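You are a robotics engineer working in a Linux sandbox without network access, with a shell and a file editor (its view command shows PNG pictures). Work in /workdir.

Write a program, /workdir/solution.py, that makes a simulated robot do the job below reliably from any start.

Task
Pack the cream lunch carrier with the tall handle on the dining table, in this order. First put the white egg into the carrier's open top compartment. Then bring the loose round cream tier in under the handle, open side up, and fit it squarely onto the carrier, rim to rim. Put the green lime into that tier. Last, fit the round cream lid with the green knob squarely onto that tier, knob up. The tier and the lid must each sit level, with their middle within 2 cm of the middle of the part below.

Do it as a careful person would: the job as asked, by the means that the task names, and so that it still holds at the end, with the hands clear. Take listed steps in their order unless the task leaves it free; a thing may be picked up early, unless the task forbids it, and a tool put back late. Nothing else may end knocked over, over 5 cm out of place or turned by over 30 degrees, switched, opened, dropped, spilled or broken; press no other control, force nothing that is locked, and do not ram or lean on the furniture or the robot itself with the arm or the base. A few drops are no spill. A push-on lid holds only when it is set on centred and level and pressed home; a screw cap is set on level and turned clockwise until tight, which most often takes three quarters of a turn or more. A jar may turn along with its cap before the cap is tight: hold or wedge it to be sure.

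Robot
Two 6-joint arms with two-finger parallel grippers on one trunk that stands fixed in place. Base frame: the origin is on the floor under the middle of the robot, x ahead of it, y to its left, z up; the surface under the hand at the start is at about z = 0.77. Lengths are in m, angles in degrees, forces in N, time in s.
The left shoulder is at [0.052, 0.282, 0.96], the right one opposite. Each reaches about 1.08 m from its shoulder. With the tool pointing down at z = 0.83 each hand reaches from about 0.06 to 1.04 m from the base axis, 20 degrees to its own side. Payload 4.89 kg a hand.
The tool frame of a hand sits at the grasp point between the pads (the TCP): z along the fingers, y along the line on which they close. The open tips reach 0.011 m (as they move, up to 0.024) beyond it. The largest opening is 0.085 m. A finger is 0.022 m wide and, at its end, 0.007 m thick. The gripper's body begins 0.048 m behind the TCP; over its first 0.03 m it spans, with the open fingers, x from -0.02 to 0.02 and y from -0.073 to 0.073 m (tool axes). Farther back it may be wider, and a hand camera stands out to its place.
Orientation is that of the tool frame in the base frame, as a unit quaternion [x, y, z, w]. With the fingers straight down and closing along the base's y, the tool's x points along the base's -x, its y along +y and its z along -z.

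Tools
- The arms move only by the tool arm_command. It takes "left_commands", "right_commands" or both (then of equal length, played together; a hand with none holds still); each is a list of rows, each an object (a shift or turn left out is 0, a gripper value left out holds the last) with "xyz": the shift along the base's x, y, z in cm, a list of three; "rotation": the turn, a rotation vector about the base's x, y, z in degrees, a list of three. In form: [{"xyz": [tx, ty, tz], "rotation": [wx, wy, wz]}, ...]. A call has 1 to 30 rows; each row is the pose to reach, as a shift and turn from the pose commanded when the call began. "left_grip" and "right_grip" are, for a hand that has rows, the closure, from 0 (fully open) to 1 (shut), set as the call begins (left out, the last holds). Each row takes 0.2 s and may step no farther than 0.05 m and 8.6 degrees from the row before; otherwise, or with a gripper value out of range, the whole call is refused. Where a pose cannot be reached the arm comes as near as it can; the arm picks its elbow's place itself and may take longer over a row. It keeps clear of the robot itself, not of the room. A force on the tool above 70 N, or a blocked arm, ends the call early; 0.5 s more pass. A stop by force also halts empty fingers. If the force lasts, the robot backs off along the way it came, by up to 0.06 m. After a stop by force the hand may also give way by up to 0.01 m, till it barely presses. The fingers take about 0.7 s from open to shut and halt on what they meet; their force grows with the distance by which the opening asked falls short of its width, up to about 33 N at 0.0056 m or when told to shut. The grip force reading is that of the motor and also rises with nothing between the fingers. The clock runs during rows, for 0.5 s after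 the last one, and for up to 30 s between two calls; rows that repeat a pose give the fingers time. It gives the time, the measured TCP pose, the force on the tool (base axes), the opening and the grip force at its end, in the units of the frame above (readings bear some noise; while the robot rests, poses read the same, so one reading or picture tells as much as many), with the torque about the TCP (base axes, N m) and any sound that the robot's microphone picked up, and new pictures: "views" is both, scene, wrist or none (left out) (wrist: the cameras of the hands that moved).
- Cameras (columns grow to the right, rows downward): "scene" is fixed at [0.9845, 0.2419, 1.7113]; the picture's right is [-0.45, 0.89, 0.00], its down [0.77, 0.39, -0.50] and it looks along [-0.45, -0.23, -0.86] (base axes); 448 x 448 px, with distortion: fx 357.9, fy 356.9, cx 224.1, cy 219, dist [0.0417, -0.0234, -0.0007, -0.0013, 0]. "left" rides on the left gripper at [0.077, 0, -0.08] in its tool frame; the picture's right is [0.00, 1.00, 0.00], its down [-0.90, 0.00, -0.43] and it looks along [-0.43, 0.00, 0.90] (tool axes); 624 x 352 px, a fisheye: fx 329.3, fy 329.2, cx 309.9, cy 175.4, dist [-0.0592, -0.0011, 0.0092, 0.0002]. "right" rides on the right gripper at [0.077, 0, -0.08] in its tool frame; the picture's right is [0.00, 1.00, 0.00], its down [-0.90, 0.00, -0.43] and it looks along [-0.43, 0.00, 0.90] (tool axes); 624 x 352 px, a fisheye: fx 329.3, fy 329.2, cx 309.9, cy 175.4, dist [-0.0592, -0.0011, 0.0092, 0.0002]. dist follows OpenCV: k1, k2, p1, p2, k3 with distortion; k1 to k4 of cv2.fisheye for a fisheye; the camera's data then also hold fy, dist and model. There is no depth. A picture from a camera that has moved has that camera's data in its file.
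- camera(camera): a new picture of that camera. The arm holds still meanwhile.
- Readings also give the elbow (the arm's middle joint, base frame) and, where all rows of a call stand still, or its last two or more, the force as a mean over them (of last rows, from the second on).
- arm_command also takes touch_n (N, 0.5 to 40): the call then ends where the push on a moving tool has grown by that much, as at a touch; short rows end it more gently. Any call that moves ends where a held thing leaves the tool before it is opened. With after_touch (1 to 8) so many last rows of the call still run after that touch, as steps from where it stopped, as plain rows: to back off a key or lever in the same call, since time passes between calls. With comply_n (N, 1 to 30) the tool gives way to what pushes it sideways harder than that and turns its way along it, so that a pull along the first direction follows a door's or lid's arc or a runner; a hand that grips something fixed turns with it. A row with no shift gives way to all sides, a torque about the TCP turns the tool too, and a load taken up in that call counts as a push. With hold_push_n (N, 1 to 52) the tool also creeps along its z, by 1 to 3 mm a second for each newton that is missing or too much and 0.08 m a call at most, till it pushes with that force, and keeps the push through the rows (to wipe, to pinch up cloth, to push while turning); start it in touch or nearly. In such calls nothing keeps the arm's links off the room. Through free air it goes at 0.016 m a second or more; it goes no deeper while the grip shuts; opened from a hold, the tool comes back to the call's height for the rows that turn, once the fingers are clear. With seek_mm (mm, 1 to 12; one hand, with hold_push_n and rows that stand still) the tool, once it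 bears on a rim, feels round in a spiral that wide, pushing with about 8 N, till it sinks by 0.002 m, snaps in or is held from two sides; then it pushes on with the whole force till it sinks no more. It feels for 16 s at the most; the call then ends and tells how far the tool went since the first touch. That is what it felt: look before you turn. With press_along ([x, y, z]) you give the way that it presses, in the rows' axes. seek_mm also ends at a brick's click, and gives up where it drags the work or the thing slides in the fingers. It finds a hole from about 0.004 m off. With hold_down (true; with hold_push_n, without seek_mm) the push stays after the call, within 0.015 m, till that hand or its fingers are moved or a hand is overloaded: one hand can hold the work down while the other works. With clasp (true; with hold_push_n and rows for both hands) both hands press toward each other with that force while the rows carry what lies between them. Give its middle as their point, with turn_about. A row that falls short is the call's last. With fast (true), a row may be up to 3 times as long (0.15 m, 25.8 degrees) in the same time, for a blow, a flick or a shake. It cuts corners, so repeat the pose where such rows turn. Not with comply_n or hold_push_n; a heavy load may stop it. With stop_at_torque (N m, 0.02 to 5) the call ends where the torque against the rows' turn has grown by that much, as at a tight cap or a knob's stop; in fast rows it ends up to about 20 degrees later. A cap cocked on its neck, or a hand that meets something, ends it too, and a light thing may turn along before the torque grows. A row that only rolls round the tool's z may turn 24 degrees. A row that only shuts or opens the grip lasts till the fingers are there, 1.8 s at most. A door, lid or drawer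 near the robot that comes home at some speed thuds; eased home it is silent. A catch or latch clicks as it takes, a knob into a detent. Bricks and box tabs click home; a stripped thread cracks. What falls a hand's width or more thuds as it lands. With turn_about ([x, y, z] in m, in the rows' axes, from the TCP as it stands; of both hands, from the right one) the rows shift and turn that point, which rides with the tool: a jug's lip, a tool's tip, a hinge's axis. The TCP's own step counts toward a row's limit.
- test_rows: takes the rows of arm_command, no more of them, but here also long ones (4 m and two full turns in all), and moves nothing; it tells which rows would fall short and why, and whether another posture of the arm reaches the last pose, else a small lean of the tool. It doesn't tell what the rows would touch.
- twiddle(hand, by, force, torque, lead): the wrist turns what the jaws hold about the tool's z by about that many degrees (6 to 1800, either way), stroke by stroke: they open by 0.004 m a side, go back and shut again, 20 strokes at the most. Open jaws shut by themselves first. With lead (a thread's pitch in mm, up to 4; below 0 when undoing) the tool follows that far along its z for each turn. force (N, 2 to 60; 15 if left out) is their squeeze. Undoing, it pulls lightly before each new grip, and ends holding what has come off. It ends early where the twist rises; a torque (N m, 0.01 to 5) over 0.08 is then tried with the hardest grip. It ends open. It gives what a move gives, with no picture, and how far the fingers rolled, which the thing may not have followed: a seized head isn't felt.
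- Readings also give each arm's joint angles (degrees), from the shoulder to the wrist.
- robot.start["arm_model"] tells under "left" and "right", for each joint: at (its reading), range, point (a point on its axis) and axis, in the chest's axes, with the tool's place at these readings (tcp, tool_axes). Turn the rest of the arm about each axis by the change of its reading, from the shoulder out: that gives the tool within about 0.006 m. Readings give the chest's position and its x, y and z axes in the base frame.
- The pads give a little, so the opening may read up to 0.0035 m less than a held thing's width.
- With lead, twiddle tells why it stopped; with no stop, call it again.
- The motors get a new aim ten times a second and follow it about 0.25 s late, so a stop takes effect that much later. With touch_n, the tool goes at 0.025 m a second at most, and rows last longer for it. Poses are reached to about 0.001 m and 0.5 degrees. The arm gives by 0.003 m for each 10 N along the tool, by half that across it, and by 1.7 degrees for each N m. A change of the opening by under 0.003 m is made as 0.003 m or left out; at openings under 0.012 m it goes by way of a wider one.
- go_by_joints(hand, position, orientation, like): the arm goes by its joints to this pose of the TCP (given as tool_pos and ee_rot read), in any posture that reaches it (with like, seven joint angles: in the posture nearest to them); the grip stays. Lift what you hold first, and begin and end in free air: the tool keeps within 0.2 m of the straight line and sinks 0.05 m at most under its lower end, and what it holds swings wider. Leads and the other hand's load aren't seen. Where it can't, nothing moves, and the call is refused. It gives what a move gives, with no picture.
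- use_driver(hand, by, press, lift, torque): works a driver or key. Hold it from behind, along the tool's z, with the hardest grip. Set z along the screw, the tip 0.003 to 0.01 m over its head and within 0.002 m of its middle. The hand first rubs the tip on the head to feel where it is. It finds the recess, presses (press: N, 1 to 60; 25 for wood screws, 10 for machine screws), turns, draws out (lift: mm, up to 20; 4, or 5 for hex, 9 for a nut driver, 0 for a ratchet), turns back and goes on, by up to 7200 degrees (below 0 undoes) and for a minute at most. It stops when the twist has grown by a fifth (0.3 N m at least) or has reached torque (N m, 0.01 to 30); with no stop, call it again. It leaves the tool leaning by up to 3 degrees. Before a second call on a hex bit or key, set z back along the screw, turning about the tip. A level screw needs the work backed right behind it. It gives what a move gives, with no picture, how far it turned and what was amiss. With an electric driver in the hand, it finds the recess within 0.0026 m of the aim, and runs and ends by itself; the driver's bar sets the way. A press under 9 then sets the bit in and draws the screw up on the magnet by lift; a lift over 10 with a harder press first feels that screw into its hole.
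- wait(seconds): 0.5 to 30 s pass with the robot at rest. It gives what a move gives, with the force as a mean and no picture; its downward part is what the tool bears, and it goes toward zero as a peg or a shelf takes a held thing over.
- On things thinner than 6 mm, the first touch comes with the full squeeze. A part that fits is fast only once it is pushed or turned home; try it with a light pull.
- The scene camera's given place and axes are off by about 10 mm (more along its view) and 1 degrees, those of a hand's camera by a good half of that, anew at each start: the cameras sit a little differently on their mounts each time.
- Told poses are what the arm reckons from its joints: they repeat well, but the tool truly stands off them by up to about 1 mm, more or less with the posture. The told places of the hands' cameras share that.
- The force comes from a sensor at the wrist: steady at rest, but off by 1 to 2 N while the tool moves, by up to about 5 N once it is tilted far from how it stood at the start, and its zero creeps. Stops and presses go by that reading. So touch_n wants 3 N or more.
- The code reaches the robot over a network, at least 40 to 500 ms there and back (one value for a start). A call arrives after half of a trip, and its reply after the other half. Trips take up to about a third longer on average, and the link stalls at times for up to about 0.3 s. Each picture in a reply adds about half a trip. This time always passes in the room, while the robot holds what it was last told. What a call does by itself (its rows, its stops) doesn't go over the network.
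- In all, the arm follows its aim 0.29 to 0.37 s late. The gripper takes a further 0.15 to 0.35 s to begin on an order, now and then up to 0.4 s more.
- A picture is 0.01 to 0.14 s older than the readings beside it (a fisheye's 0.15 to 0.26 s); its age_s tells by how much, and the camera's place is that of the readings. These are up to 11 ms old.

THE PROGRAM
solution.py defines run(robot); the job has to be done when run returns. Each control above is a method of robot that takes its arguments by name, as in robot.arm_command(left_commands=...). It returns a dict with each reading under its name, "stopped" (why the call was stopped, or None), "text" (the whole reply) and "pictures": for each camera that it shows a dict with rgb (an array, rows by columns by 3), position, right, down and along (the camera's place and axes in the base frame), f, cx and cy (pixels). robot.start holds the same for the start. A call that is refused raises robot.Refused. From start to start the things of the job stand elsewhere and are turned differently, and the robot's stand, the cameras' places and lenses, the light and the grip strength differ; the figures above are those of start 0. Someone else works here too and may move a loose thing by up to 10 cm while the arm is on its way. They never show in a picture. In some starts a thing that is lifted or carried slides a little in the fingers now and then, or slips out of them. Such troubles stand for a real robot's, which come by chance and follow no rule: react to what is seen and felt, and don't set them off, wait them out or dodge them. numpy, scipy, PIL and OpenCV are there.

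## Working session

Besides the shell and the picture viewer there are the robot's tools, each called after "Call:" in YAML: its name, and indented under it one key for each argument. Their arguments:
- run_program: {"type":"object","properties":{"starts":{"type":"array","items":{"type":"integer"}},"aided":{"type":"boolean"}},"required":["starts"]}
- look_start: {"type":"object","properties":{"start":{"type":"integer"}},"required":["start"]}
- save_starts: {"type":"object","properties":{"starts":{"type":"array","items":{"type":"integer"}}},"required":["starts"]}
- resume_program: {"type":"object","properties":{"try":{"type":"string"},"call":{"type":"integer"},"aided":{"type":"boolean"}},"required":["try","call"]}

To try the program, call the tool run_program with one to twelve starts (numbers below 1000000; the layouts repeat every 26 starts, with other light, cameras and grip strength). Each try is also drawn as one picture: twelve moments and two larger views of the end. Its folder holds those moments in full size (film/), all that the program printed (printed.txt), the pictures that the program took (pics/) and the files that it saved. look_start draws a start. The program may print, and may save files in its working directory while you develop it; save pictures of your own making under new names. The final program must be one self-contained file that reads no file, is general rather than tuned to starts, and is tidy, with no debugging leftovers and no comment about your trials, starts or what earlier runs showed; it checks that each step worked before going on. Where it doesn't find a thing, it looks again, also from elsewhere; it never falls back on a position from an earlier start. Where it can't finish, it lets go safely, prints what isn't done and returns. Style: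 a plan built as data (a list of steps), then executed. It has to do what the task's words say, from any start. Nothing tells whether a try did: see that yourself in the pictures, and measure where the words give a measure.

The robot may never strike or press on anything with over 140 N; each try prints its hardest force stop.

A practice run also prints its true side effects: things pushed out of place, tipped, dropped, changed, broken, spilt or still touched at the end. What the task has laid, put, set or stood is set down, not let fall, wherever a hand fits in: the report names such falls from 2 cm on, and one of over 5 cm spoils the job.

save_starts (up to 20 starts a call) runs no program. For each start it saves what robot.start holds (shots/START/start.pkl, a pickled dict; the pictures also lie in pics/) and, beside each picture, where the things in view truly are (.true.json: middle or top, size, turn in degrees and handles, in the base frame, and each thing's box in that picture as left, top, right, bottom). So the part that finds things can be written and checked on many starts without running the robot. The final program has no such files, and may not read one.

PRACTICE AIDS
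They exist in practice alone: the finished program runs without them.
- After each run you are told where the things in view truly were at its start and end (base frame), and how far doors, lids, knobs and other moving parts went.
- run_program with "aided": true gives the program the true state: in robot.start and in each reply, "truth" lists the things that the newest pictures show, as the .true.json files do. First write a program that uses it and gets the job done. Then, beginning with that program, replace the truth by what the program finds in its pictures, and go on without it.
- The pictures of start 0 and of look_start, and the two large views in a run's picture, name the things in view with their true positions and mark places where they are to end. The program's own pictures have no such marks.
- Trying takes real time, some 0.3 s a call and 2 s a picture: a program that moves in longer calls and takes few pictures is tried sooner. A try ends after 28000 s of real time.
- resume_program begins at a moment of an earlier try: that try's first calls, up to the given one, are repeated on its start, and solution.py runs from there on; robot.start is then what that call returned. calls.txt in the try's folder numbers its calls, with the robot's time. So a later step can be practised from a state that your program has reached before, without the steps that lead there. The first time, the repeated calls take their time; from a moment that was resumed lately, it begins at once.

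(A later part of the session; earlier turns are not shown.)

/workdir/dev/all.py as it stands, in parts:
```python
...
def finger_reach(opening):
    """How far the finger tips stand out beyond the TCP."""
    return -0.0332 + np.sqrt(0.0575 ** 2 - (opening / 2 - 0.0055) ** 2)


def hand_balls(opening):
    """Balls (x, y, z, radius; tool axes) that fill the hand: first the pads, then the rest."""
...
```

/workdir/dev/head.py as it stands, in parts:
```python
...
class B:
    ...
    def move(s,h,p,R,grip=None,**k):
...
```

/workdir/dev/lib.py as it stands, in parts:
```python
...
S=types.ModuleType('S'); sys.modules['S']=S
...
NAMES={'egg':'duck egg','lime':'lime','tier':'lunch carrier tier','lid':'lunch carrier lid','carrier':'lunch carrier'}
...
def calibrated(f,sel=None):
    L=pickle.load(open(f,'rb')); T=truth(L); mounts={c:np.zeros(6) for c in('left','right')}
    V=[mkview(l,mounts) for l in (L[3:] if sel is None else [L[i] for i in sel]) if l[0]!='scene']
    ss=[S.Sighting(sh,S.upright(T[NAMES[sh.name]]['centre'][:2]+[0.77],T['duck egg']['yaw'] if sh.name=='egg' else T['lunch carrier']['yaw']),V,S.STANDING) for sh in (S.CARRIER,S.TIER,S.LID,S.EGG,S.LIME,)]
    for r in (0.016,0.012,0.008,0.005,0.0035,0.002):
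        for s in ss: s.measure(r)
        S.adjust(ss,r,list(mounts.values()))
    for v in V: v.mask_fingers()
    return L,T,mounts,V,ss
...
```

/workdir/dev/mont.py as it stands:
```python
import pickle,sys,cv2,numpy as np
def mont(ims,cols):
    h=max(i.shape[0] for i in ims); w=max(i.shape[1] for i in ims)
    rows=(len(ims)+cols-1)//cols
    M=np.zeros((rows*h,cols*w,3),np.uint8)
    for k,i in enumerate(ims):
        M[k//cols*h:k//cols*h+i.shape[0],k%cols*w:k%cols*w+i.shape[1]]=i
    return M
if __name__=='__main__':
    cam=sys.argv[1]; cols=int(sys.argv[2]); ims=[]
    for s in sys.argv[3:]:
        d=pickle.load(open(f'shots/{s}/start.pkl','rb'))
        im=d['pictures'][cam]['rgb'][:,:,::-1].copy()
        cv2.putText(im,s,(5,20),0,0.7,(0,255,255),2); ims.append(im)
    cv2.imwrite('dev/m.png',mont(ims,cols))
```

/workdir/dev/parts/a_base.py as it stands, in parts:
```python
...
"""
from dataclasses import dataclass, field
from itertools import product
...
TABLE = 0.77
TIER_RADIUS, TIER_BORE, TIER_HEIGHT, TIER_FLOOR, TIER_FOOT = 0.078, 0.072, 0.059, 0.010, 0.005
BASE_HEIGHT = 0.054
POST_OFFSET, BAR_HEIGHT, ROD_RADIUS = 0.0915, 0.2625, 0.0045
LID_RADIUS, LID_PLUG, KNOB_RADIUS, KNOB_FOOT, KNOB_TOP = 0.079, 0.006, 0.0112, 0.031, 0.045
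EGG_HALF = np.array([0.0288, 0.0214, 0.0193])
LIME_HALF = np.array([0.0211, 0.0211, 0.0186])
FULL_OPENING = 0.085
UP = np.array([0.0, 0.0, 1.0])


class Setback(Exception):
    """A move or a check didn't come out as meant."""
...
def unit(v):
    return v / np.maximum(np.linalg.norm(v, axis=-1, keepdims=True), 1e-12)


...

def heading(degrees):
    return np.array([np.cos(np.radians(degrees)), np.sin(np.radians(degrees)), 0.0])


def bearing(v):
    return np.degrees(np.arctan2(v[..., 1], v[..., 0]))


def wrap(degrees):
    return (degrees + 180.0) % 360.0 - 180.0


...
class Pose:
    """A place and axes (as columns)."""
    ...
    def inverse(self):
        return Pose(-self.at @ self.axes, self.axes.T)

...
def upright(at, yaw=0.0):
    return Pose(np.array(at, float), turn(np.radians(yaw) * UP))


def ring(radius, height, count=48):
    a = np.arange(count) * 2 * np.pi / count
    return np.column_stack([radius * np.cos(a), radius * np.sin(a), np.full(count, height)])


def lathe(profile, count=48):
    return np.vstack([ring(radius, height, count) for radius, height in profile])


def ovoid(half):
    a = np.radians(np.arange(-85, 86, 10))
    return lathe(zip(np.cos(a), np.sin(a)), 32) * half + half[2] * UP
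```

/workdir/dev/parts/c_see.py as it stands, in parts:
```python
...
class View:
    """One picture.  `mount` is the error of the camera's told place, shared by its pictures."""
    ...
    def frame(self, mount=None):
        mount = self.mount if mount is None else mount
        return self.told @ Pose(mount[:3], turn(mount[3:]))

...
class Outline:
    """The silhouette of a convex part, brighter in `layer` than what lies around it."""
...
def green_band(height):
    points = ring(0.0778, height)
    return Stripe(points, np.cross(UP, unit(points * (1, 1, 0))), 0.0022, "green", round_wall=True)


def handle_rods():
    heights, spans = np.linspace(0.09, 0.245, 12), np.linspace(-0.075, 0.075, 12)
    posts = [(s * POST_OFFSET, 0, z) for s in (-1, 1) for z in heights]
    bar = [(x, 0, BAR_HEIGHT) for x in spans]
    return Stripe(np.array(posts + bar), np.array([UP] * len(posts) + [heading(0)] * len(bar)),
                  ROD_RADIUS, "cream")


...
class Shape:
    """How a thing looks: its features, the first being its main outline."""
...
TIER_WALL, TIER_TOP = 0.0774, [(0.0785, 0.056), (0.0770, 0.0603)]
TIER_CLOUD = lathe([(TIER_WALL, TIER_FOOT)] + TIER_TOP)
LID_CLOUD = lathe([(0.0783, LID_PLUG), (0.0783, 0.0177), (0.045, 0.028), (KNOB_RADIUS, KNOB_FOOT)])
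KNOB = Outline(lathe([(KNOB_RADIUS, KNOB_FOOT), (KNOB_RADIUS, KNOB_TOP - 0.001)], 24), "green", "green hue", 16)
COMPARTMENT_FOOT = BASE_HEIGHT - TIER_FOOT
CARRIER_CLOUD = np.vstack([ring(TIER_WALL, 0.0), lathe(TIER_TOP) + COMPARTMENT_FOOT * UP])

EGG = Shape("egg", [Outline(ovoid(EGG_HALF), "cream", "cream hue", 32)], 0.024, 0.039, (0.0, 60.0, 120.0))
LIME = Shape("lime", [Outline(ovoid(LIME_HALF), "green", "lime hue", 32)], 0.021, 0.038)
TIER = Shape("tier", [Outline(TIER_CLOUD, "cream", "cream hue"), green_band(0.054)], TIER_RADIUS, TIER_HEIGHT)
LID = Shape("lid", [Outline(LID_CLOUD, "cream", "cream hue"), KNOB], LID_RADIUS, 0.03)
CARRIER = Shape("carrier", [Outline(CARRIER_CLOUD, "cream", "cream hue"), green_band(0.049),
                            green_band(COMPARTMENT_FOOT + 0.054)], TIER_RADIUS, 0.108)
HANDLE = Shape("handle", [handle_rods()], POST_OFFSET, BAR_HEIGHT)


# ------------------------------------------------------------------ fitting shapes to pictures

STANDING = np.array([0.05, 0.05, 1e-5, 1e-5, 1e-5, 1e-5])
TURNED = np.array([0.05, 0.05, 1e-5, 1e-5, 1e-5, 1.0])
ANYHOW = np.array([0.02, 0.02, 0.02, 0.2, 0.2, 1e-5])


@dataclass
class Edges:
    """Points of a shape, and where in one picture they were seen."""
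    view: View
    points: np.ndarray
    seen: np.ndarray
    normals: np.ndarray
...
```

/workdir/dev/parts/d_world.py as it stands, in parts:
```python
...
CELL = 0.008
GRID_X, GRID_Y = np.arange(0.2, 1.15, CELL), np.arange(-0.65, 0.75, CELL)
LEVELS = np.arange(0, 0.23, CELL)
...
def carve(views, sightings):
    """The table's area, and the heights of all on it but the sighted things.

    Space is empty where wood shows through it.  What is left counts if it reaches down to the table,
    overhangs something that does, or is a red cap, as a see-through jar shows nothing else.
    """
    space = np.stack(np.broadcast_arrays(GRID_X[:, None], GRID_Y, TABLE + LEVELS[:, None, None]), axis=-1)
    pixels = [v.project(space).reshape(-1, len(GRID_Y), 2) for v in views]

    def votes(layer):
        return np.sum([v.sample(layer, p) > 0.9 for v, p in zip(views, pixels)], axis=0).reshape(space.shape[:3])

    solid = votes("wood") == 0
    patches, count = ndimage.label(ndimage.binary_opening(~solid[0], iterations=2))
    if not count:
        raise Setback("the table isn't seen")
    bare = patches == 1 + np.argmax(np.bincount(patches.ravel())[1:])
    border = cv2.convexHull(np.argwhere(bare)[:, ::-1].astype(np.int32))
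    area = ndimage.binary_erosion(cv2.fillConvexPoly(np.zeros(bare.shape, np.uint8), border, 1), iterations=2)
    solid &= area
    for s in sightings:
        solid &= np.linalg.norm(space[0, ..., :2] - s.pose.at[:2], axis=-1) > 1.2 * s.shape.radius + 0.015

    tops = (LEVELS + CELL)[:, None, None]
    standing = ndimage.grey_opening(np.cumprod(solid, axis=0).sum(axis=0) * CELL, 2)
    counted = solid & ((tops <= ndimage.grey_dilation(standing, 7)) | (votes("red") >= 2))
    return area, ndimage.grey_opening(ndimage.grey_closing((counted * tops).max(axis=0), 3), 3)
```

View /workdir/dev/m.png

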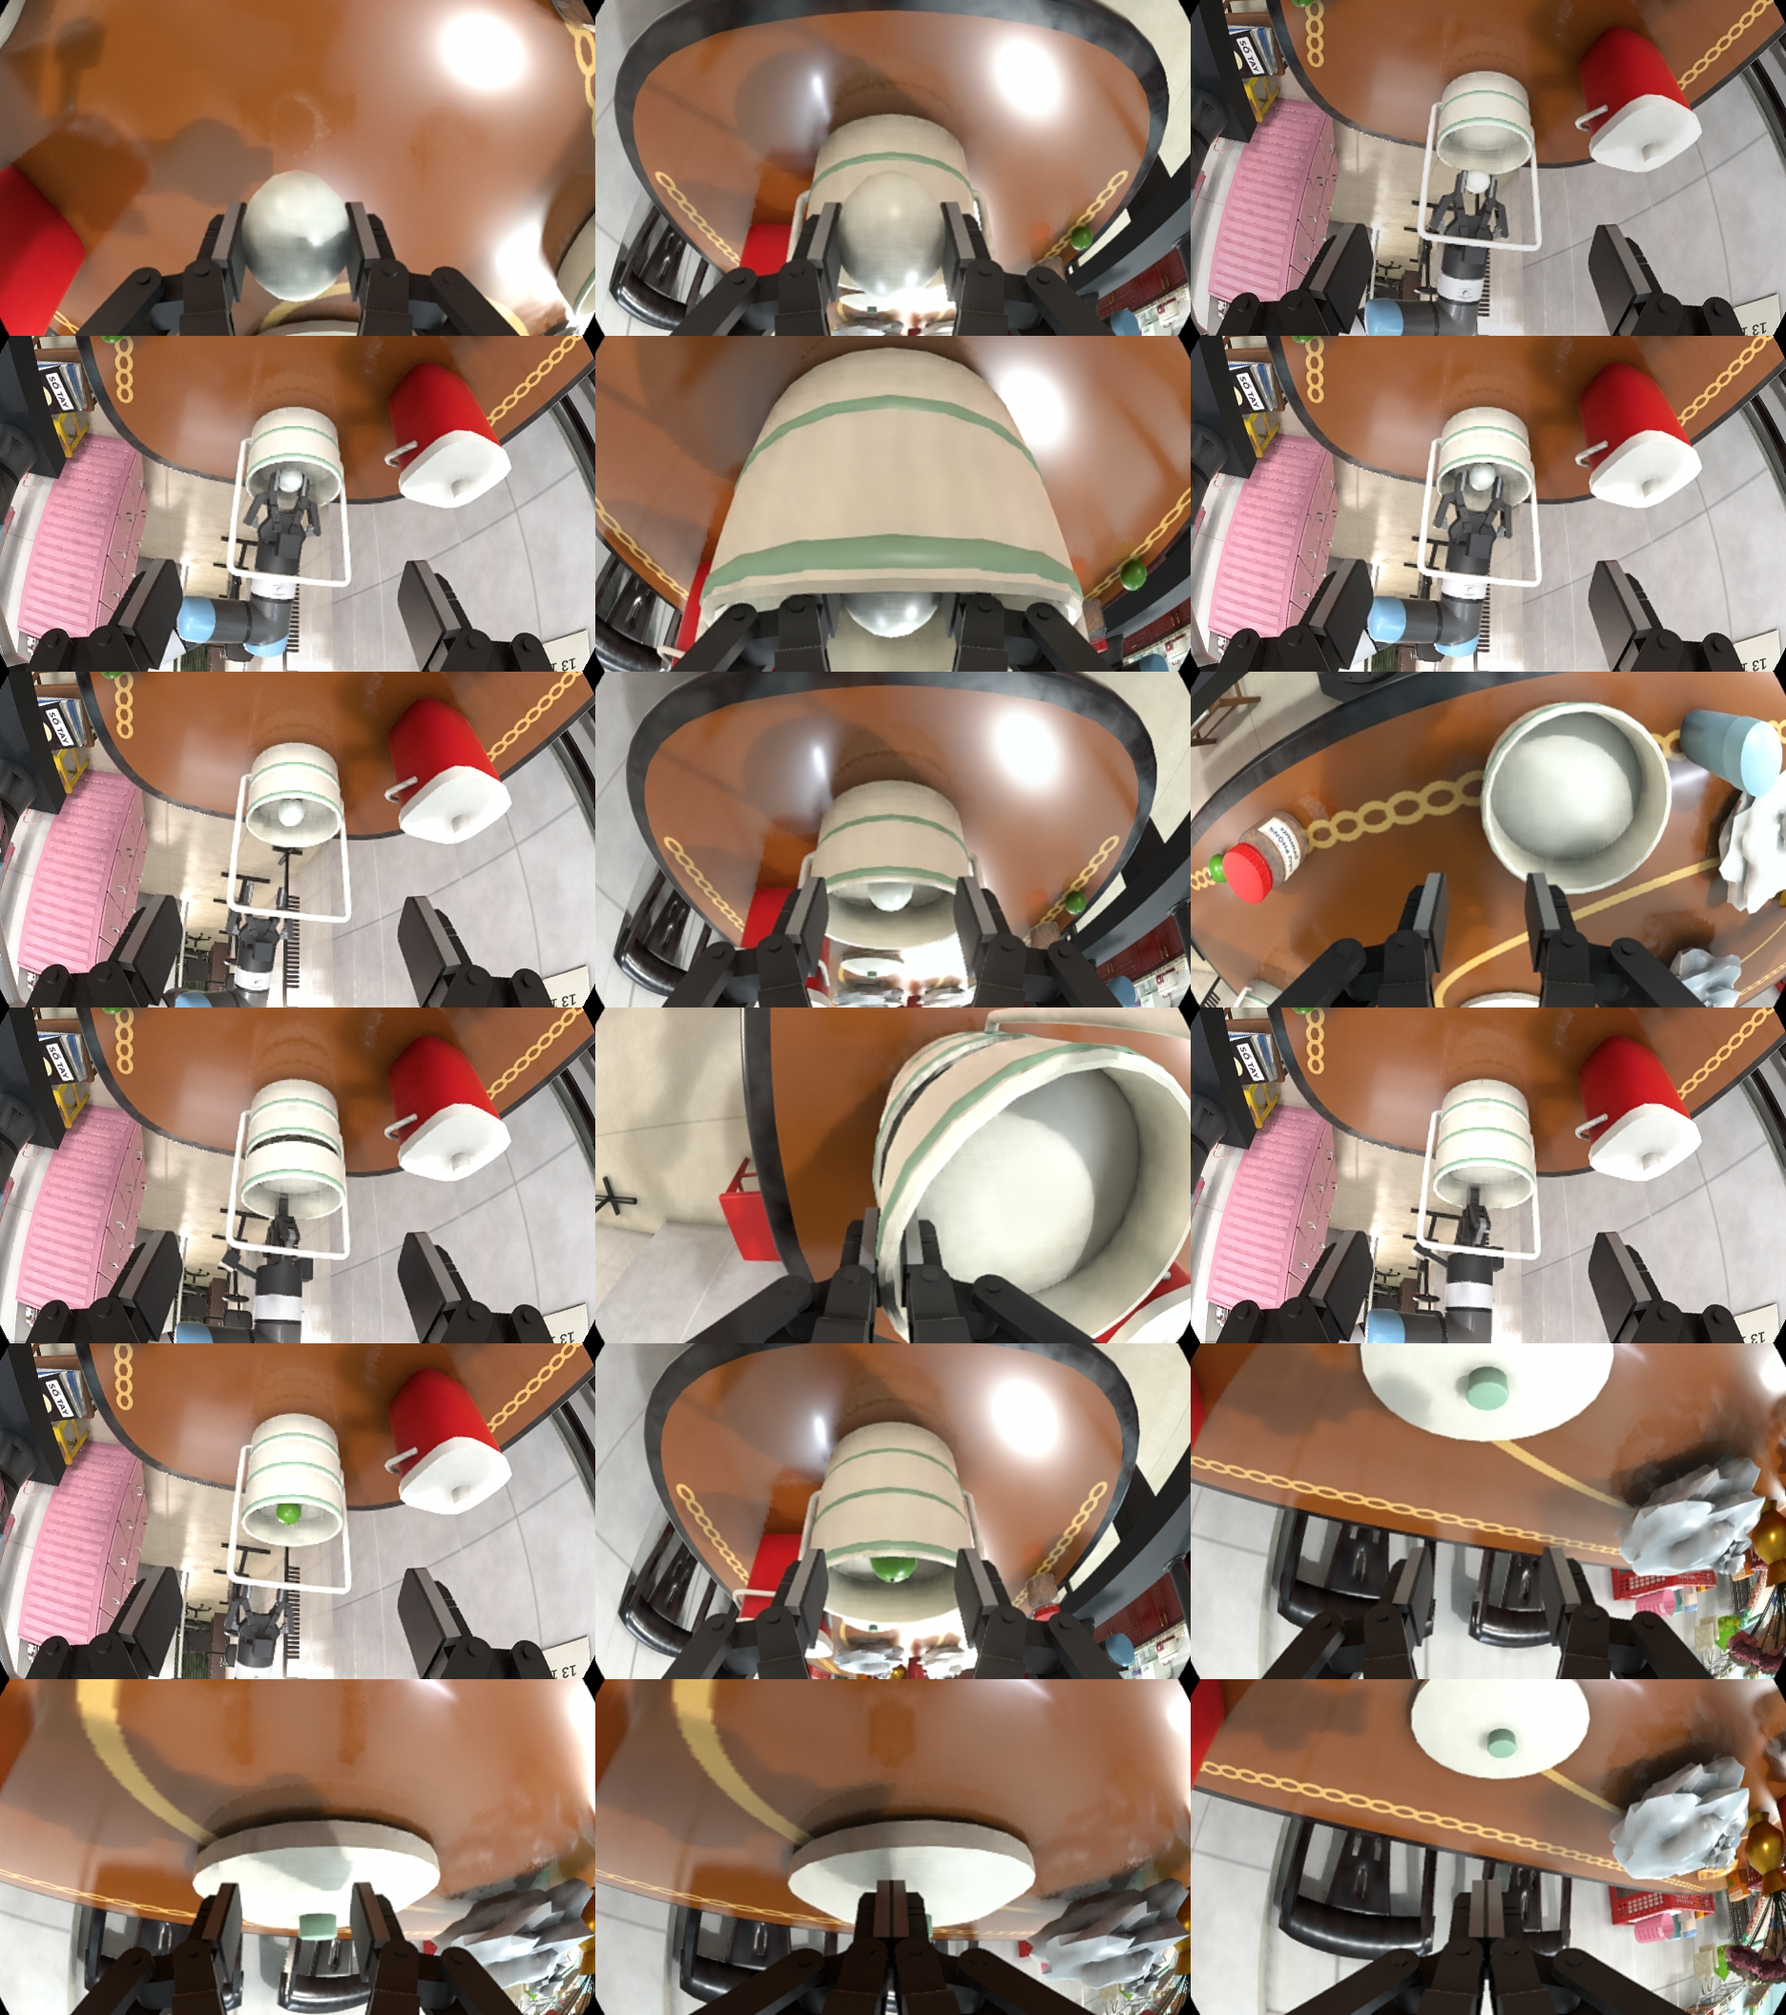

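```bash
cd /workdir/dev; python3 - <<'E'
p='parts/a_base.py'; s=open(p).read()
s=s.replace('''BASE_HEIGHT = 0.054
''','''TIER_PITCH = TIER_HEIGHT - TIER_FOOT
''')
s=s.replace('''def heading(degrees):
    return np.array([np.cos(np.radians(degrees)), np.sin(np.radians(degrees)), 0.0])
''','''def heading(degrees):
    angle = np.radians(degrees)
    return np.stack([np.cos(angle), np.sin(angle), np.zeros_like(angle)], axis=-1)
''')
s=s.replace('''def wrap(degrees):''','''def apart(a, b):
    """The distance as seen from above."""
    return np.linalg.norm((a - b)[..., :2], axis=-1)


def wrap(degrees):''')
s=s.replace('''def ring(radius''','''def tool_axes(angles):
    """From yaw, tilt and lean.  All 0 is straight down; a tilt swings the fingers toward the yaw."""
    return Rotation.from_euler("ZYX", np.multiply(angles, (1, -1, 1)), degrees=True).as_matrix() @ DOWNWARD


def ring(radius''')
s=s.replace('''UP = np.array([0.0, 0.0, 1.0])
''','''UP = np.array([0.0, 0.0, 1.0])
DOWNWARD = np.diag([-1.0, 1.0, -1.0])
''')
open(p,'w').write(s)

p='parts/c_see.py'; s=open(p).read()
a=s.index('COMPARTMENT_FOOT = '); b=s.index('# ------------------------------------------------------------------ fitting')
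s=s[:a]+'''
EGG = Shape("egg", [Outline(ovoid(EGG_HALF), "cream", "cream hue", 32)], 0.024, 0.039, (0.0, 60.0, 120.0))
LIME = Shape("lime", [Outline(ovoid(LIME_HALF), "green", "lime hue", 32)], 0.021, 0.038)
TIER = Shape("tier", [Outline(TIER_CLOUD, "cream", "cream hue"), green_band(TIER_PITCH)], TIER_RADIUS, TIER_HEIGHT)
LID = Shape("lid", [Outline(LID_CLOUD, "cream", "cream hue"), KNOB], LID_RADIUS, KNOB_FOOT)
HANDLE = Shape("handle", [handle_rods()], POST_OFFSET, BAR_HEIGHT)


def carrier_shape(tiers):
    """The carrier's body, with so many tiers on its base."""
    foot = tiers * TIER_PITCH - TIER_FOOT
    outline = Outline(np.vstack([ring(TIER_WALL, 0.0), lathe(TIER_TOP) + foot * UP]), "cream", "cream hue")
    bands = [green_band(foot + (1 - k) * TIER_PITCH) for k in range(tiers + 1)]
    return Shape("carrier", [outline] + bands, TIER_RADIUS, foot + TIER_HEIGHT)


def stacked(shape):
    """A tier or lid on the carrier: its lower edge makes no outline."""
    return replace(shape, features=[replace(shape.features[0], above=0.012)] + shape.features[1:])


'''+s[b:]
open(p,'w').write(s)
p='parts/a_base.py'; s=open(p).read()
s=s.replace("import dataclass, field","import dataclass, field, replace")
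open(p,'w').write(s)
p='parts/d_world.py'; s=open(p).read()
s=s.replace("np.linalg.norm(space[0, ..., :2] - s.pose.at[:2], axis=-1)","apart(space[0], s.pose.at)")
s+='''class Scene:
    """What the arms have to keep off: the table, the map of what is on it, and the job's things."""

    def __init__(self):
        self.things = {}
        self.handle_yaw = 0.0
        self.area = None
        self.set_map(np.zeros((len(GRID_X), len(GRID_Y))))

    def set_map(self, heights):
        heights[0] = LEVELS[-1]  # the robot's stand
        levels = np.arange(0, LEVELS[-1] + 0.1, CELL)
        self.distances = (ndimage.distance_transform_edt(levels >= heights[..., None]) - 0.5) * CELL

    @property
    def handle(self):
        """The carrier's frame: x along the bar, y away from the side that things come in by."""
        return upright(self.things["carrier"].pose.at, self.handle_yaw)

    def clearance(self, balls, skip=None):
        """The least gap to any of each set of balls."""
        points = balls[..., :3]
        cells = (points - (GRID_X[0], GRID_Y[0], TABLE)) / CELL
        gaps = [ndimage.map_coordinates(self.distances, np.moveaxis(cells, -1, 0), order=1, mode="nearest")]
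        for name, thing in self.things.items():
            if name != skip:
                beside = apart(points, thing.pose.at) - thing.shape.radius
                above = points[..., 2] - thing.pose.at[2] - thing.shape.height
                gaps.append(np.hypot(np.maximum(beside, 0), np.maximum(above, 0)))
        if "carrier" in self.things:
            x, y, z = np.moveaxis(self.handle.inverse()(points), -1, 0)
            x, z = np.abs(x) - POST_OFFSET, z - BAR_HEIGHT
            gaps.append(np.hypot(np.hypot(np.maximum(x, 0), np.maximum(z, 0)) + np.minimum(np.maximum(x, z), 0), y)
                        - ROD_RADIUS)
        return np.min(np.min(gaps, axis=0) - balls[..., 3], axis=-1)


'''
open(p,'w').write(s)
E
cat > parts/e_arm.py <<'E'
# ------------------------------------------------------------------ the arms

UPPER_ARM, FOREARM, WRIST_ASIDE, WRIST_LINK, TOOL_LENGTH, LINK_RADIUS = 0.425, 0.392, 0.134, 0.1, 0.242, 0.052
CAMERA_AT, CAMERA_PITCH = np.array([0.077, 0.0, -0.08]), 25.5
CRUISE = 1.16


def rows_through(corners, step):
    """Stances (place, yaw, tilt, lean) along straight lines, `step` metres and 7 degrees apart at most."""
    rows = []
    for a, b in zip(corners, corners[1:]):
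        count = np.ceil(max(np.linalg.norm(b[:3] - a[:3]) / step, np.linalg.norm(b[3:] - a[3:]) / 7.0, 1))
        rows.append(np.linspace(a, b, int(count) + 1)[1:])
    return np.vstack(rows)


class Arm:
    """One arm: its model, its readings and its moves.  `load` is the held thing's pose in the tool frame."""

    def __init__(self, robot, readings, side):
        self.robot, self.readings, self.side = robot, readings, side
        self.base = np.add(readings["chest position"], readings["arm_model"][side]["point"][0])
        self.inward = 1.0 if side == "right" else -1.0
        self.mount = np.zeros(6)
        self.held = self.load = None

    @property
    def pose(self):
        return Pose(np.array(self.readings[self.side + "_tool_pos"]),
                    Rotation.from_quat(self.readings[self.side + "_ee_rot"]).as_matrix())

    @property
    def opening(self):
        return self.readings[self.side + "_grip_width"]

    @property
    def squeeze(self):
        return self.readings[self.side + "_grasp_force"]

    def facing(self, wrist):
        """The first joint's angle."""
        aside = np.arcsin(WRIST_ASIDE / np.maximum(apart(wrist, self.base), WRIST_ASIDE))
        return bearing(wrist - self.base) - self.inward * np.degrees(aside)

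    def stance(self, pose):
        """A tool pose as place, yaw, tilt and lean, with the yaw that the wrist can roll to."""
        yaw, tilt, lean = Rotation.from_matrix(pose.axes @ DOWNWARD).as_euler("ZYX", degrees=True)
        facing = self.facing(pose.at - TOOL_LENGTH * pose.axes[:, 2])
        return np.append(pose.at, (facing + wrap(yaw - facing), -tilt, lean))

    def body(self, stances, opening):
        """For each stance: whether the joints can take it, and the balls that hand, load and arm then fill."""
        at, axes = stances[:, :3], tool_axes(stances[:, 3:])
        along = axes[:, :, 2]
        wrist = at - TOOL_LENGTH * along
        left = heading(self.facing(wrist) + 90)
        link = unit(np.cross(along, left))
        inner = wrist - WRIST_LINK * link
        outer = inner - self.inward * WRIST_ASIDE * left
        span = np.linalg.norm(outer - self.base, axis=1, keepdims=True)
        ray = (outer - self.base) / span
        run = (span ** 2 + UPPER_ARM ** 2 - FOREARM ** 2) / (2 * span)
        elbow = self.base + run * ray + np.sqrt(np.maximum(UPPER_ARM ** 2 - run ** 2, 0)) * np.cross(ray, left)
        possible = ((span[:, 0] > 0.2) & (span[:, 0] < UPPER_ARM + FOREARM - 0.01) & (apart(wrist, self.base) > 0.26)
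                    & (np.abs(np.sum(along * left, axis=1)) < np.cos(np.radians(25)))
                    & (np.sum(-axes[:, :, 0] * link, axis=1) > np.cos(np.radians(165))))

        local = hand_balls(opening)
        if self.held:
            local = np.vstack([local, self.load_balls()])
        lines = [(elbow, outer, 10), (outer, inner, 4), (inner, wrist, 4), (wrist, wrist + 0.03 * along, 2)]
        points = [np.einsum("nij,kj->nki", axes, local[:, :3]) + at[:, None]]
        points += [np.linspace(a - 0.02 * unit(b - a), b + 0.02 * unit(b - a), n, axis=1) for a, b, n in lines]
        points = np.concatenate(points, axis=1)
        radii = np.append(local[:, 3], np.full(points.shape[1] - len(local), LINK_RADIUS))
        return possible, np.dstack([points, np.broadcast_to(radii, points.shape[:2])])

    def load_balls(self):
        radius = self.held.height / 2
        middles = self.load(ring(self.held.radius - 0.85 * radius, radius, 12))
        return np.column_stack([middles, np.full(len(middles), radius)])

    def command(self, rows, **options):
        try:
            reply = self.robot.arm_command(**{self.side + "_commands": rows}, **options)
        except self.robot.Refused as refusal:
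            raise Setback(f"a move was refused ({refusal})")
        self.readings.update(reply)
        return reply["stopped"]

    def follow(self, stances, touch=None):
        """Go through the stances; tells whether a touch of `touch` newtons ended the move."""
        options = {"touch_n": touch} if touch else {}
        stances = np.vstack([stances, stances[-1]])
        for part in np.array_split(stances, np.ceil(len(stances) / 24)):
            now = self.pose
            turns = Rotation.from_matrix(tool_axes(part[:, 3:]) @ now.axes.T).as_rotvec(degrees=True)
            stopped = self.command([{"xyz": (100 * (at - now.at)).tolist(), "rotation": rotation.tolist()}
                                    for at, rotation in zip(part[:, :3], turns)], **options)
            if stopped and touch and "as much as was asked" in stopped:
                return True
            if stopped:
                raise Setback(f"the {self.side} arm {stopped}")
        if np.linalg.norm(self.pose.at - stances[-1, :3]) > 0.008:
            raise Setback(f"the {self.side} arm fell short")
        return False

    def slide(self, *poses, touch=None, step=0.02):
        """Go straight from pose to pose."""
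        return self.follow(rows_through([self.stance(p) for p in (self.pose, *poses)], step), touch)

    def set_opening(self, opening):
        self.command([{"xyz": [0, 0, 0]}] * 2, **{self.side + "_grip": 1 - opening / FULL_OPENING})

    def look(self):
        picture = self.robot.camera(camera=self.side)["pictures"][self.side]
        return View(picture, self.mount, self.pose, self.opening)


def looking_at(target, side, elevation, distance):
    """The tool pose whose camera sees the target from that bearing and that angle above it."""
    axes = tool_axes((side + 180, 90 - elevation - CAMERA_PITCH, 0))
    rise = np.radians(elevation)
    return Pose(target + distance * (np.cos(rise) * heading(side) + np.sin(rise) * UP) - axes @ CAMERA_AT, axes)


def shifted(pose, shift):
    return Pose(pose.at + shift, pose.axes)


# ------------------------------------------------------------------ ways

def gaps(scene, arm, stances, opening, skip=None):
    """The clearance at each stance; -1 where the arm can't take it."""
    possible, balls = arm.body(np.array(stances), opening)
    return np.where(possible, scene.clearance(balls, skip), -1.0)


def detours(scene, start, goal, offset):
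    """Lists of corners: none, or arcs round the carrier's near side for a point at `offset` from the TCP."""
    yield []
    if "carrier" in scene.things:
        middle = scene.handle.at - offset
        first, last = (bearing(stance[:3] - middle) % 360 for stance in (start, goal))
        sides = [a for a in range(120, 241, 30) if min(first, last) < a < max(first, last)]
        for radius, passed in product((0.15, 0.18, 0.21, 0.25, 0.30), range(len(sides))):
            yield [middle + radius * heading(a) for a in sides[passed:]][::1 if first < last else -1]


def find_way(scene, arm, goal):
    """Up, across and down to the goal.  An empty hand goes above the things; a load is kept low."""
    start, end = arm.stance(arm.pose), arm.stance(goal)
    offset = goal.axes @ arm.load.at if arm.held else np.zeros(3)
    lowest = max(start[2], end[2], 0.0 if arm.held or apart(start, end) < 0.12 else TABLE + 0.28)
    ways = []
    for level, corners in product(np.arange(lowest, max(lowest, CRUISE) + 0.09, 0.04),
                                  detours(scene, start, end, offset)):
        places = np.array([(x, y, level) for x, y, *_ in (start, *corners, end)])
        run = np.append(0, np.cumsum(apart(places[1:], places[:-1]) + 1e-6))
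        across = np.hstack([places, start[3:] + np.outer(run / run[-1], end[3:] - start[3:])])
        ways.append((run[-1] + (5 if arm.held else 1) * level, across))
    least = min(0.01, gaps(scene, arm, [start, end], arm.opening).min() - 0.003)
    step = 0.03 if arm.held else 0.04
    for _, across in sorted(ways, key=lambda way: way[0]):
        legs = [rows_through(corners, step) for corners in ([start, across[0]], across, [across[-1], end])]
        rise, level, fall = (gaps(scene, arm, leg, arm.opening).min() for leg in legs)
        if level > 0.018 and min(rise, fall) > max(least, -0.5):
            return np.vstack([legs[0], across[0], legs[1], across[-1], legs[2]])
    raise Setback(f"no clear way for the {arm.side} arm")


E
cat > parts/f_grip.py <<'E'
# ------------------------------------------------------------------ grips

@dataclass
class Grip:
    """A tool pose in the frame of the thing, and the opening that the hand comes down with."""
    pose: Pose
    opening: float
    cost: float = 0.0
    packs: bool = True


def ball_hold(yaw, tilt, lean=0.0):
    """The pads' ends round the middle of the egg or lime."""
    axes = tool_axes((yaw, tilt, lean))
    return Pose(EGG_HALF[2] * UP - (0.012 + 0.0002 * abs(lean)) * axes[:, 2], axes)


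def ball_grips(askew):
    return [Grip(ball_hold(side + off, tilt, lean), opening,
                 0.1 * abs(tilt - 10) + 0.4 * abs(lean) + cost + 300 * (0.072 - opening))
            for side, (off, cost), tilt, lean, opening
            in product((0, 180), askew, (-30, -15, 0, 15, 30), (-15, 0, 15), (0.072, 0.058))]


def wall_hold(yaw, side=1):
    """The tier's wall between the pads, from above."""
    return Pose(0.045 * UP - side * 0.0745 * heading(yaw + 90), tool_axes((yaw, 0, 0)))


def knob_hold(yaw, tilt):
    """The knob between the pads, whose lowest corners stay just off the lid."""
    axes = tool_axes((yaw, tilt, 0))
    middle = np.array([0.011 * tilt / 50, 0, finger_reach(2 * KNOB_RADIUS)])
    above = 0.002 + (0.011 - middle[0]) * np.sin(np.radians(tilt))
    return Pose((KNOB_FOOT + above) * UP - axes @ middle, axes)


AROUND = range(0, 360, 15)
EGG_GRIPS = ball_grips([(off, 0.4 * abs(off)) for off in (-24, -12, 0, 12, 24)])
LIME_GRIPS = ball_grips([(off, 0.0) for off in range(0, 180, 15)])
TIER_GRIPS = [Grip(wall_hold(yaw, side), 0.034, packs=side > 0) for yaw in AROUND for side in (1, -1)]
LID_GRIPS = [Grip(knob_hold(yaw, tilt), 0.046, packs=tilt == 50) for yaw in AROUND for tilt in (0, 25, 50)]
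HOVER = 0.05


def choose_grip(scene, arm, thing, grips):
    """The grip with most room round it and least strain in the wrist, or None."""
    best, lowest = None, np.inf
    for opening in {grip.opening for grip in grips}:
        group = [grip for grip in grips if grip.opening == opening]
        stances = np.array([arm.stance(thing.pose @ grip.pose) for grip in group])
        room = np.min([gaps(scene, arm, stances + np.append(lift * UP, np.zeros(3)), opening, thing.shape.name)
                       for lift in (0.0, HOVER, 0.15)], axis=0)
        roll = np.abs(stances[:, 3] - bearing(thing.pose.at - arm.base) + arm.inward * 15)
        costs = np.array([grip.cost for grip in group]) + 0.05 * roll - 800 * np.minimum(room, 0.03)
        costs[room < 0.006] = np.inf
        if costs.min() < lowest:
            best, lowest = group[np.argmin(costs)], costs.min()
    return best


E
sed -i 's/S.CARRIER/S.carrier_shape(1)/' lib.py t1.py
cat > t4.py <<'E'
from lib import *
import json
def layout(s):
    d=pickle.load(open(f'/workdir/shots/{s}/start.pkl','rb')); th={}
    for c in ('scene','left','right'):
        for t in json.load(open(f'/workdir/shots/{s}/pics/000_{c}.true.json'))['things']:
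            if 'centre' in t and not(t['name']=='lunch carrier tier' and t['centre'][2]>0.84): th[t['name']]=t
    return d,th
class Th:
    def __init__(s,shape,at,yaw=0): s.shape=shape; s.pose=S.upright([at[0],at[1],0.77],yaw)
def scene_of(th):
    sc=S.Scene(); c=np.array(th['lunch carrier']['centre'])
    h=np.zeros((len(S.GRID_X),len(S.GRID_Y))); X,Y=np.meshgrid(S.GRID_X,S.GRID_Y,indexing='ij')
    h[(abs(X-c[0]-0.18)<0.10)&(abs(Y-c[1]-0.185)<0.085)]=0.23
    h[np.hypot(X-c[0]+0.33,Y-c[1]-0.32)<0.04]=0.13
    h[np.hypot(X-c[0]+0.325,Y-c[1]-0.79)<0.045]=0.16
    h[np.hypot(X-c[0]+0.185,Y-c[1]-0.90)<0.11]=0.2
    h[np.hypot(X-c[0]-0.08,Y-c[1]-0.83)<0.135]=0.2
    sc.set_map(h); sc.area=((X-c[0]+0.015)/0.39)**2+(np.minimum(Y-c[1]-0.25,0)/0.44)**2<1
    sc.things['carrier']=Th(S.carrier_shape(1),c)
    for sh in (S.EGG,S.LIME,S.TIER,S.LID):
        t=th.get(NAMES[sh.name])
        if t: sc.things[sh.name]=Th(sh,t['centre'],t['yaw'] if sh is S.EGG else 0)
    return sc
if __name__=='__main__':
  for s in range(26):
    d,th=layout(s)
    if 'lunch carrier' not in th: print(s,'no carrier'); continue
    sc=scene_of(th); R=S.Arm(None,d,'right'); Lf=S.Arm(None,d,'left'); out=[]
    t0=time.time()
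    for n,G in (('egg',S.EGG_GRIPS),('tier',S.TIER_GRIPS),('lime',S.LIME_GRIPS),('lid',S.LID_GRIPS)):
        if n not in sc.things: out.append(n+' ?'); continue
        t=sc.things[n]; arm=R; g=S.choose_grip(sc,R,t,[g for g in G if g.packs])
        if g is None: arm=Lf; g=S.choose_grip(sc,Lf,t,G)
        if g is None: out.append(n+' NONE')
        else:
            st=arm.stance(t.pose@g.pose); out.append(f"{n} {'R' if arm is R else 'LEFT'} {st[3:].round().astype(int)} o{g.opening*1000:.0f} gap{S.gaps(sc,arm,[st],g.opening,n)[0]*1000:.0f}")
        del sc.things[n]
    print(s,' | '.join(out),round(time.time()-t0,1))
E
python3 t4.py
python3 - <<'E'
import sys; sys.path.insert(0,'/workdir/dev')
from lib import *
for s in (0,3):
  d=pickle.load(open(f'/workdir/shots/{s}/start.pkl','rb'))
  for side in ('left','right'):
    A=S.Arm(None,d,side); ok,b=A.body(A.stance(A.pose)[None],0.085); k=len(S.hand_balls(0.085))
    print(side,A.stance(A.pose),ok,b[0,k],d[side+'_elbow'],b[0,k+9],np.add(d['arm_model'][side]['point'][4],d['chest position']))
E
```

```text
0 egg R [50 15  0] o72 gap33 | tier R [45  0  0] o34 gap68 | lime R [30  0  0] o72 gap39 | lid R [30 50  0] o46 gap53 0.1
1 egg R [-30  30 -15] o72 gap29 | tier R [60  0  0] o34 gap33 | lime R [60 15  0] o72 gap34 | lid R [15 50  0] o46 gap54 0.1
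2 egg R [-53  30   0] o72 gap34 | tier R [45  0  0] o34 gap63 | lime R [15  0  0] o72 gap48 | lid R [30 50  0] o46 gap62 0.1
3 egg R [79  0  0] o72 gap54 | tier R [90  0  0] o34 gap41 | lime R [ 45 -30   0] o72 gap29 | lid R [30 50  0] o46 gap54 0.1
4 egg R [-1 15  0] o72 gap50 | tier R [45  0  0] o34 gap71 | lime R [30 15  0] o72 gap72 | lid R [60 50  0] o46 gap41 0.1
5 egg R [16 15  0] o72 gap53 | tier R [30  0  0] o34 gap73 | lime R [ 0 15  0] o72 gap42 | lid R [30 50  0] o46 gap31 0.1
6 egg R [  2  30 -15] o72 gap26 | tier R [60  0  0] o34 gap40 | lime R [30 15  0] o72 gap37 | lid R [30 50  0] o46 gap45 0.1
7 egg R [104   0   0] o72 gap33 | tier R [45  0  0] o34 gap88 | lime R [15 15  0] o72 gap48 | lid R [30 50  0] o46 gap31 0.1
8 egg R [40 15  0] o72 gap55 | tier R [45  0  0] o34 gap63 | lime R [0 0 0] o72 gap48 | lid R [45 50  0] o46 gap33 0.1
9 egg R [32 15  0] o72 gap73 | tier R [30  0  0] o34 gap79 | lime R [ 0 15  0] o72 gap48 | lid R [ 0 50  0] o46 gap41 0.1
10 egg R [-81  15   0] o72 gap45 | tier R [90  0  0] o34 gap49 | lime R [30 15  0] o72 gap50 | lid R [45 50  0] o46 gap38 0.1
11 egg LEFT [ 39  15 -15] o72 gap21 | tier R [60  0  0] o34 gap41 | lime R [30 15  0] o72 gap50 | lid R [15 50  0] o46 gap38 0.2
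12 egg R [ 48 -15   0] o72 gap34 | tier R [30  0  0] o34 gap45 | lime R [30  0  0] o72 gap48 | lid R [30 50  0] o46 gap81 0.1
13 egg R [-6 15  0] o58 gap27 | tier R [30  0  0] o34 gap102 | lime R [-45  30   0] o72 gap30 | lid R [30 50  0] o46 gap67 0.1
14 egg R [-44  15   0] o72 gap78 | tier R [45  0  0] o34 gap66 | lime R [30  0  0] o72 gap48 | lid R [30 50  0] o46 gap70 0.1
15 egg R [ 0 15  0] o72 gap62 | tier R [75  0  0] o34 gap47 | lime R [15 15  0] o72 gap48 | lid R [30 50  0] o46 gap84 0.1
16 egg R [-61  30   0] o72 gap56 | tier R [45  0  0] o34 gap54 | lime R [30  0  0] o72 gap29 | lid R [45 50  0] o46 gap30 0.1
17 egg R [-18   0   0] o72 gap42 | tier R [60  0  0] o34 gap32 | lime R [ 0 15  0] o72 gap48 | lid R [45 50  0] o46 gap57 0.1
18 egg R [ 27  15 -15] o72 gap36 | tier R [45  0  0] o34 gap83 | lime R [30 15  0] o72 gap47 | lid R [15 50  0] o46 gap60 0.1
19 egg R [ 6 15  0] o72 gap60 | tier R [75  0  0] o34 gap34 | lime R [-45  30   0] o72 gap34 | lid R [60 50  0] o46 gap34 0.1
20 egg R [ 44 -30   0] o72 gap27 | tier R [45  0  0] o34 gap97 | lime R [15  0  0] o72 gap48 | lid R [30 50  0] o46 gap57 0.1
21 egg R [51 15  0] o72 gap57 | tier R [0 0 0] o34 gap92 | lime R [15 15  0] o72 gap32 | lid R [30 50  0] o46 gap42 0.1
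22 egg R [-10  30   0] o72 gap8 | tier R [60  0  0] o34 gap61 | lime R [ 0 15  0] o72 gap48 | lid R [30 50  0] o46 gap48 0.1
23 egg R [11 30  0] o72 gap29 | tier R [30  0  0] o34 gap82 | lime R [ 0 15  0] o72 gap42 | lid R [30 50  0] o46 gap39 0.1
24 egg R [44 15  0] o72 gap48 | tier R [45  0  0] o34 gap91 | lime R [15 15  0] o72 gap67 | lid R [30 50  0] o46 gap29 0.1
25 egg R [90  0  0] o72 gap40 | tier R [60  0  0] o34 gap44 | lime R [  0 -15   0] o72 gap48 | lid R [30 50  0] o46 gap48 0.1
left [ 0.4976  0.258   1.139  -0.1147  0.1145  0.1147] [ True] [-0.0052  0.4243  1.3828  0.052 ] [0.0139, 0.4159, 1.3832] [0.4259 0.3964 1.3807 0.052 ] [0.4055 0.391  1.381 ]
right [ 0.5868 -0.2394  1.073  -0.     -0.      0.    ] [ True] [ 0.0944 -0.4169  1.385   0.052 ] [0.1129, -0.408, 1.3821] [ 0.5185 -0.3799  1.3116  0.052 ] [ 0.4981 -0.3743  1.3151]
left [ 0.5201  0.3011  1.1522 -0.     -0.      0.    ] [ True] [0.0041 0.4183 1.3832 0.052 ] [0.0239, 0.412, 1.383] [0.4357 0.4324 1.3947 0.052 ] [0.4155 0.4249 1.3943]
right [ 0.5404 -0.1484  1.0423 -0.1146 -0.      0.    ] [ True] [ 0.0949 -0.4103  1.3865  0.052 ] [0.1119, -0.3982, 1.3808] [ 0.4983 -0.299   1.2793  0.052 ] [ 0.4779 -0.2972  1.2845]
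```

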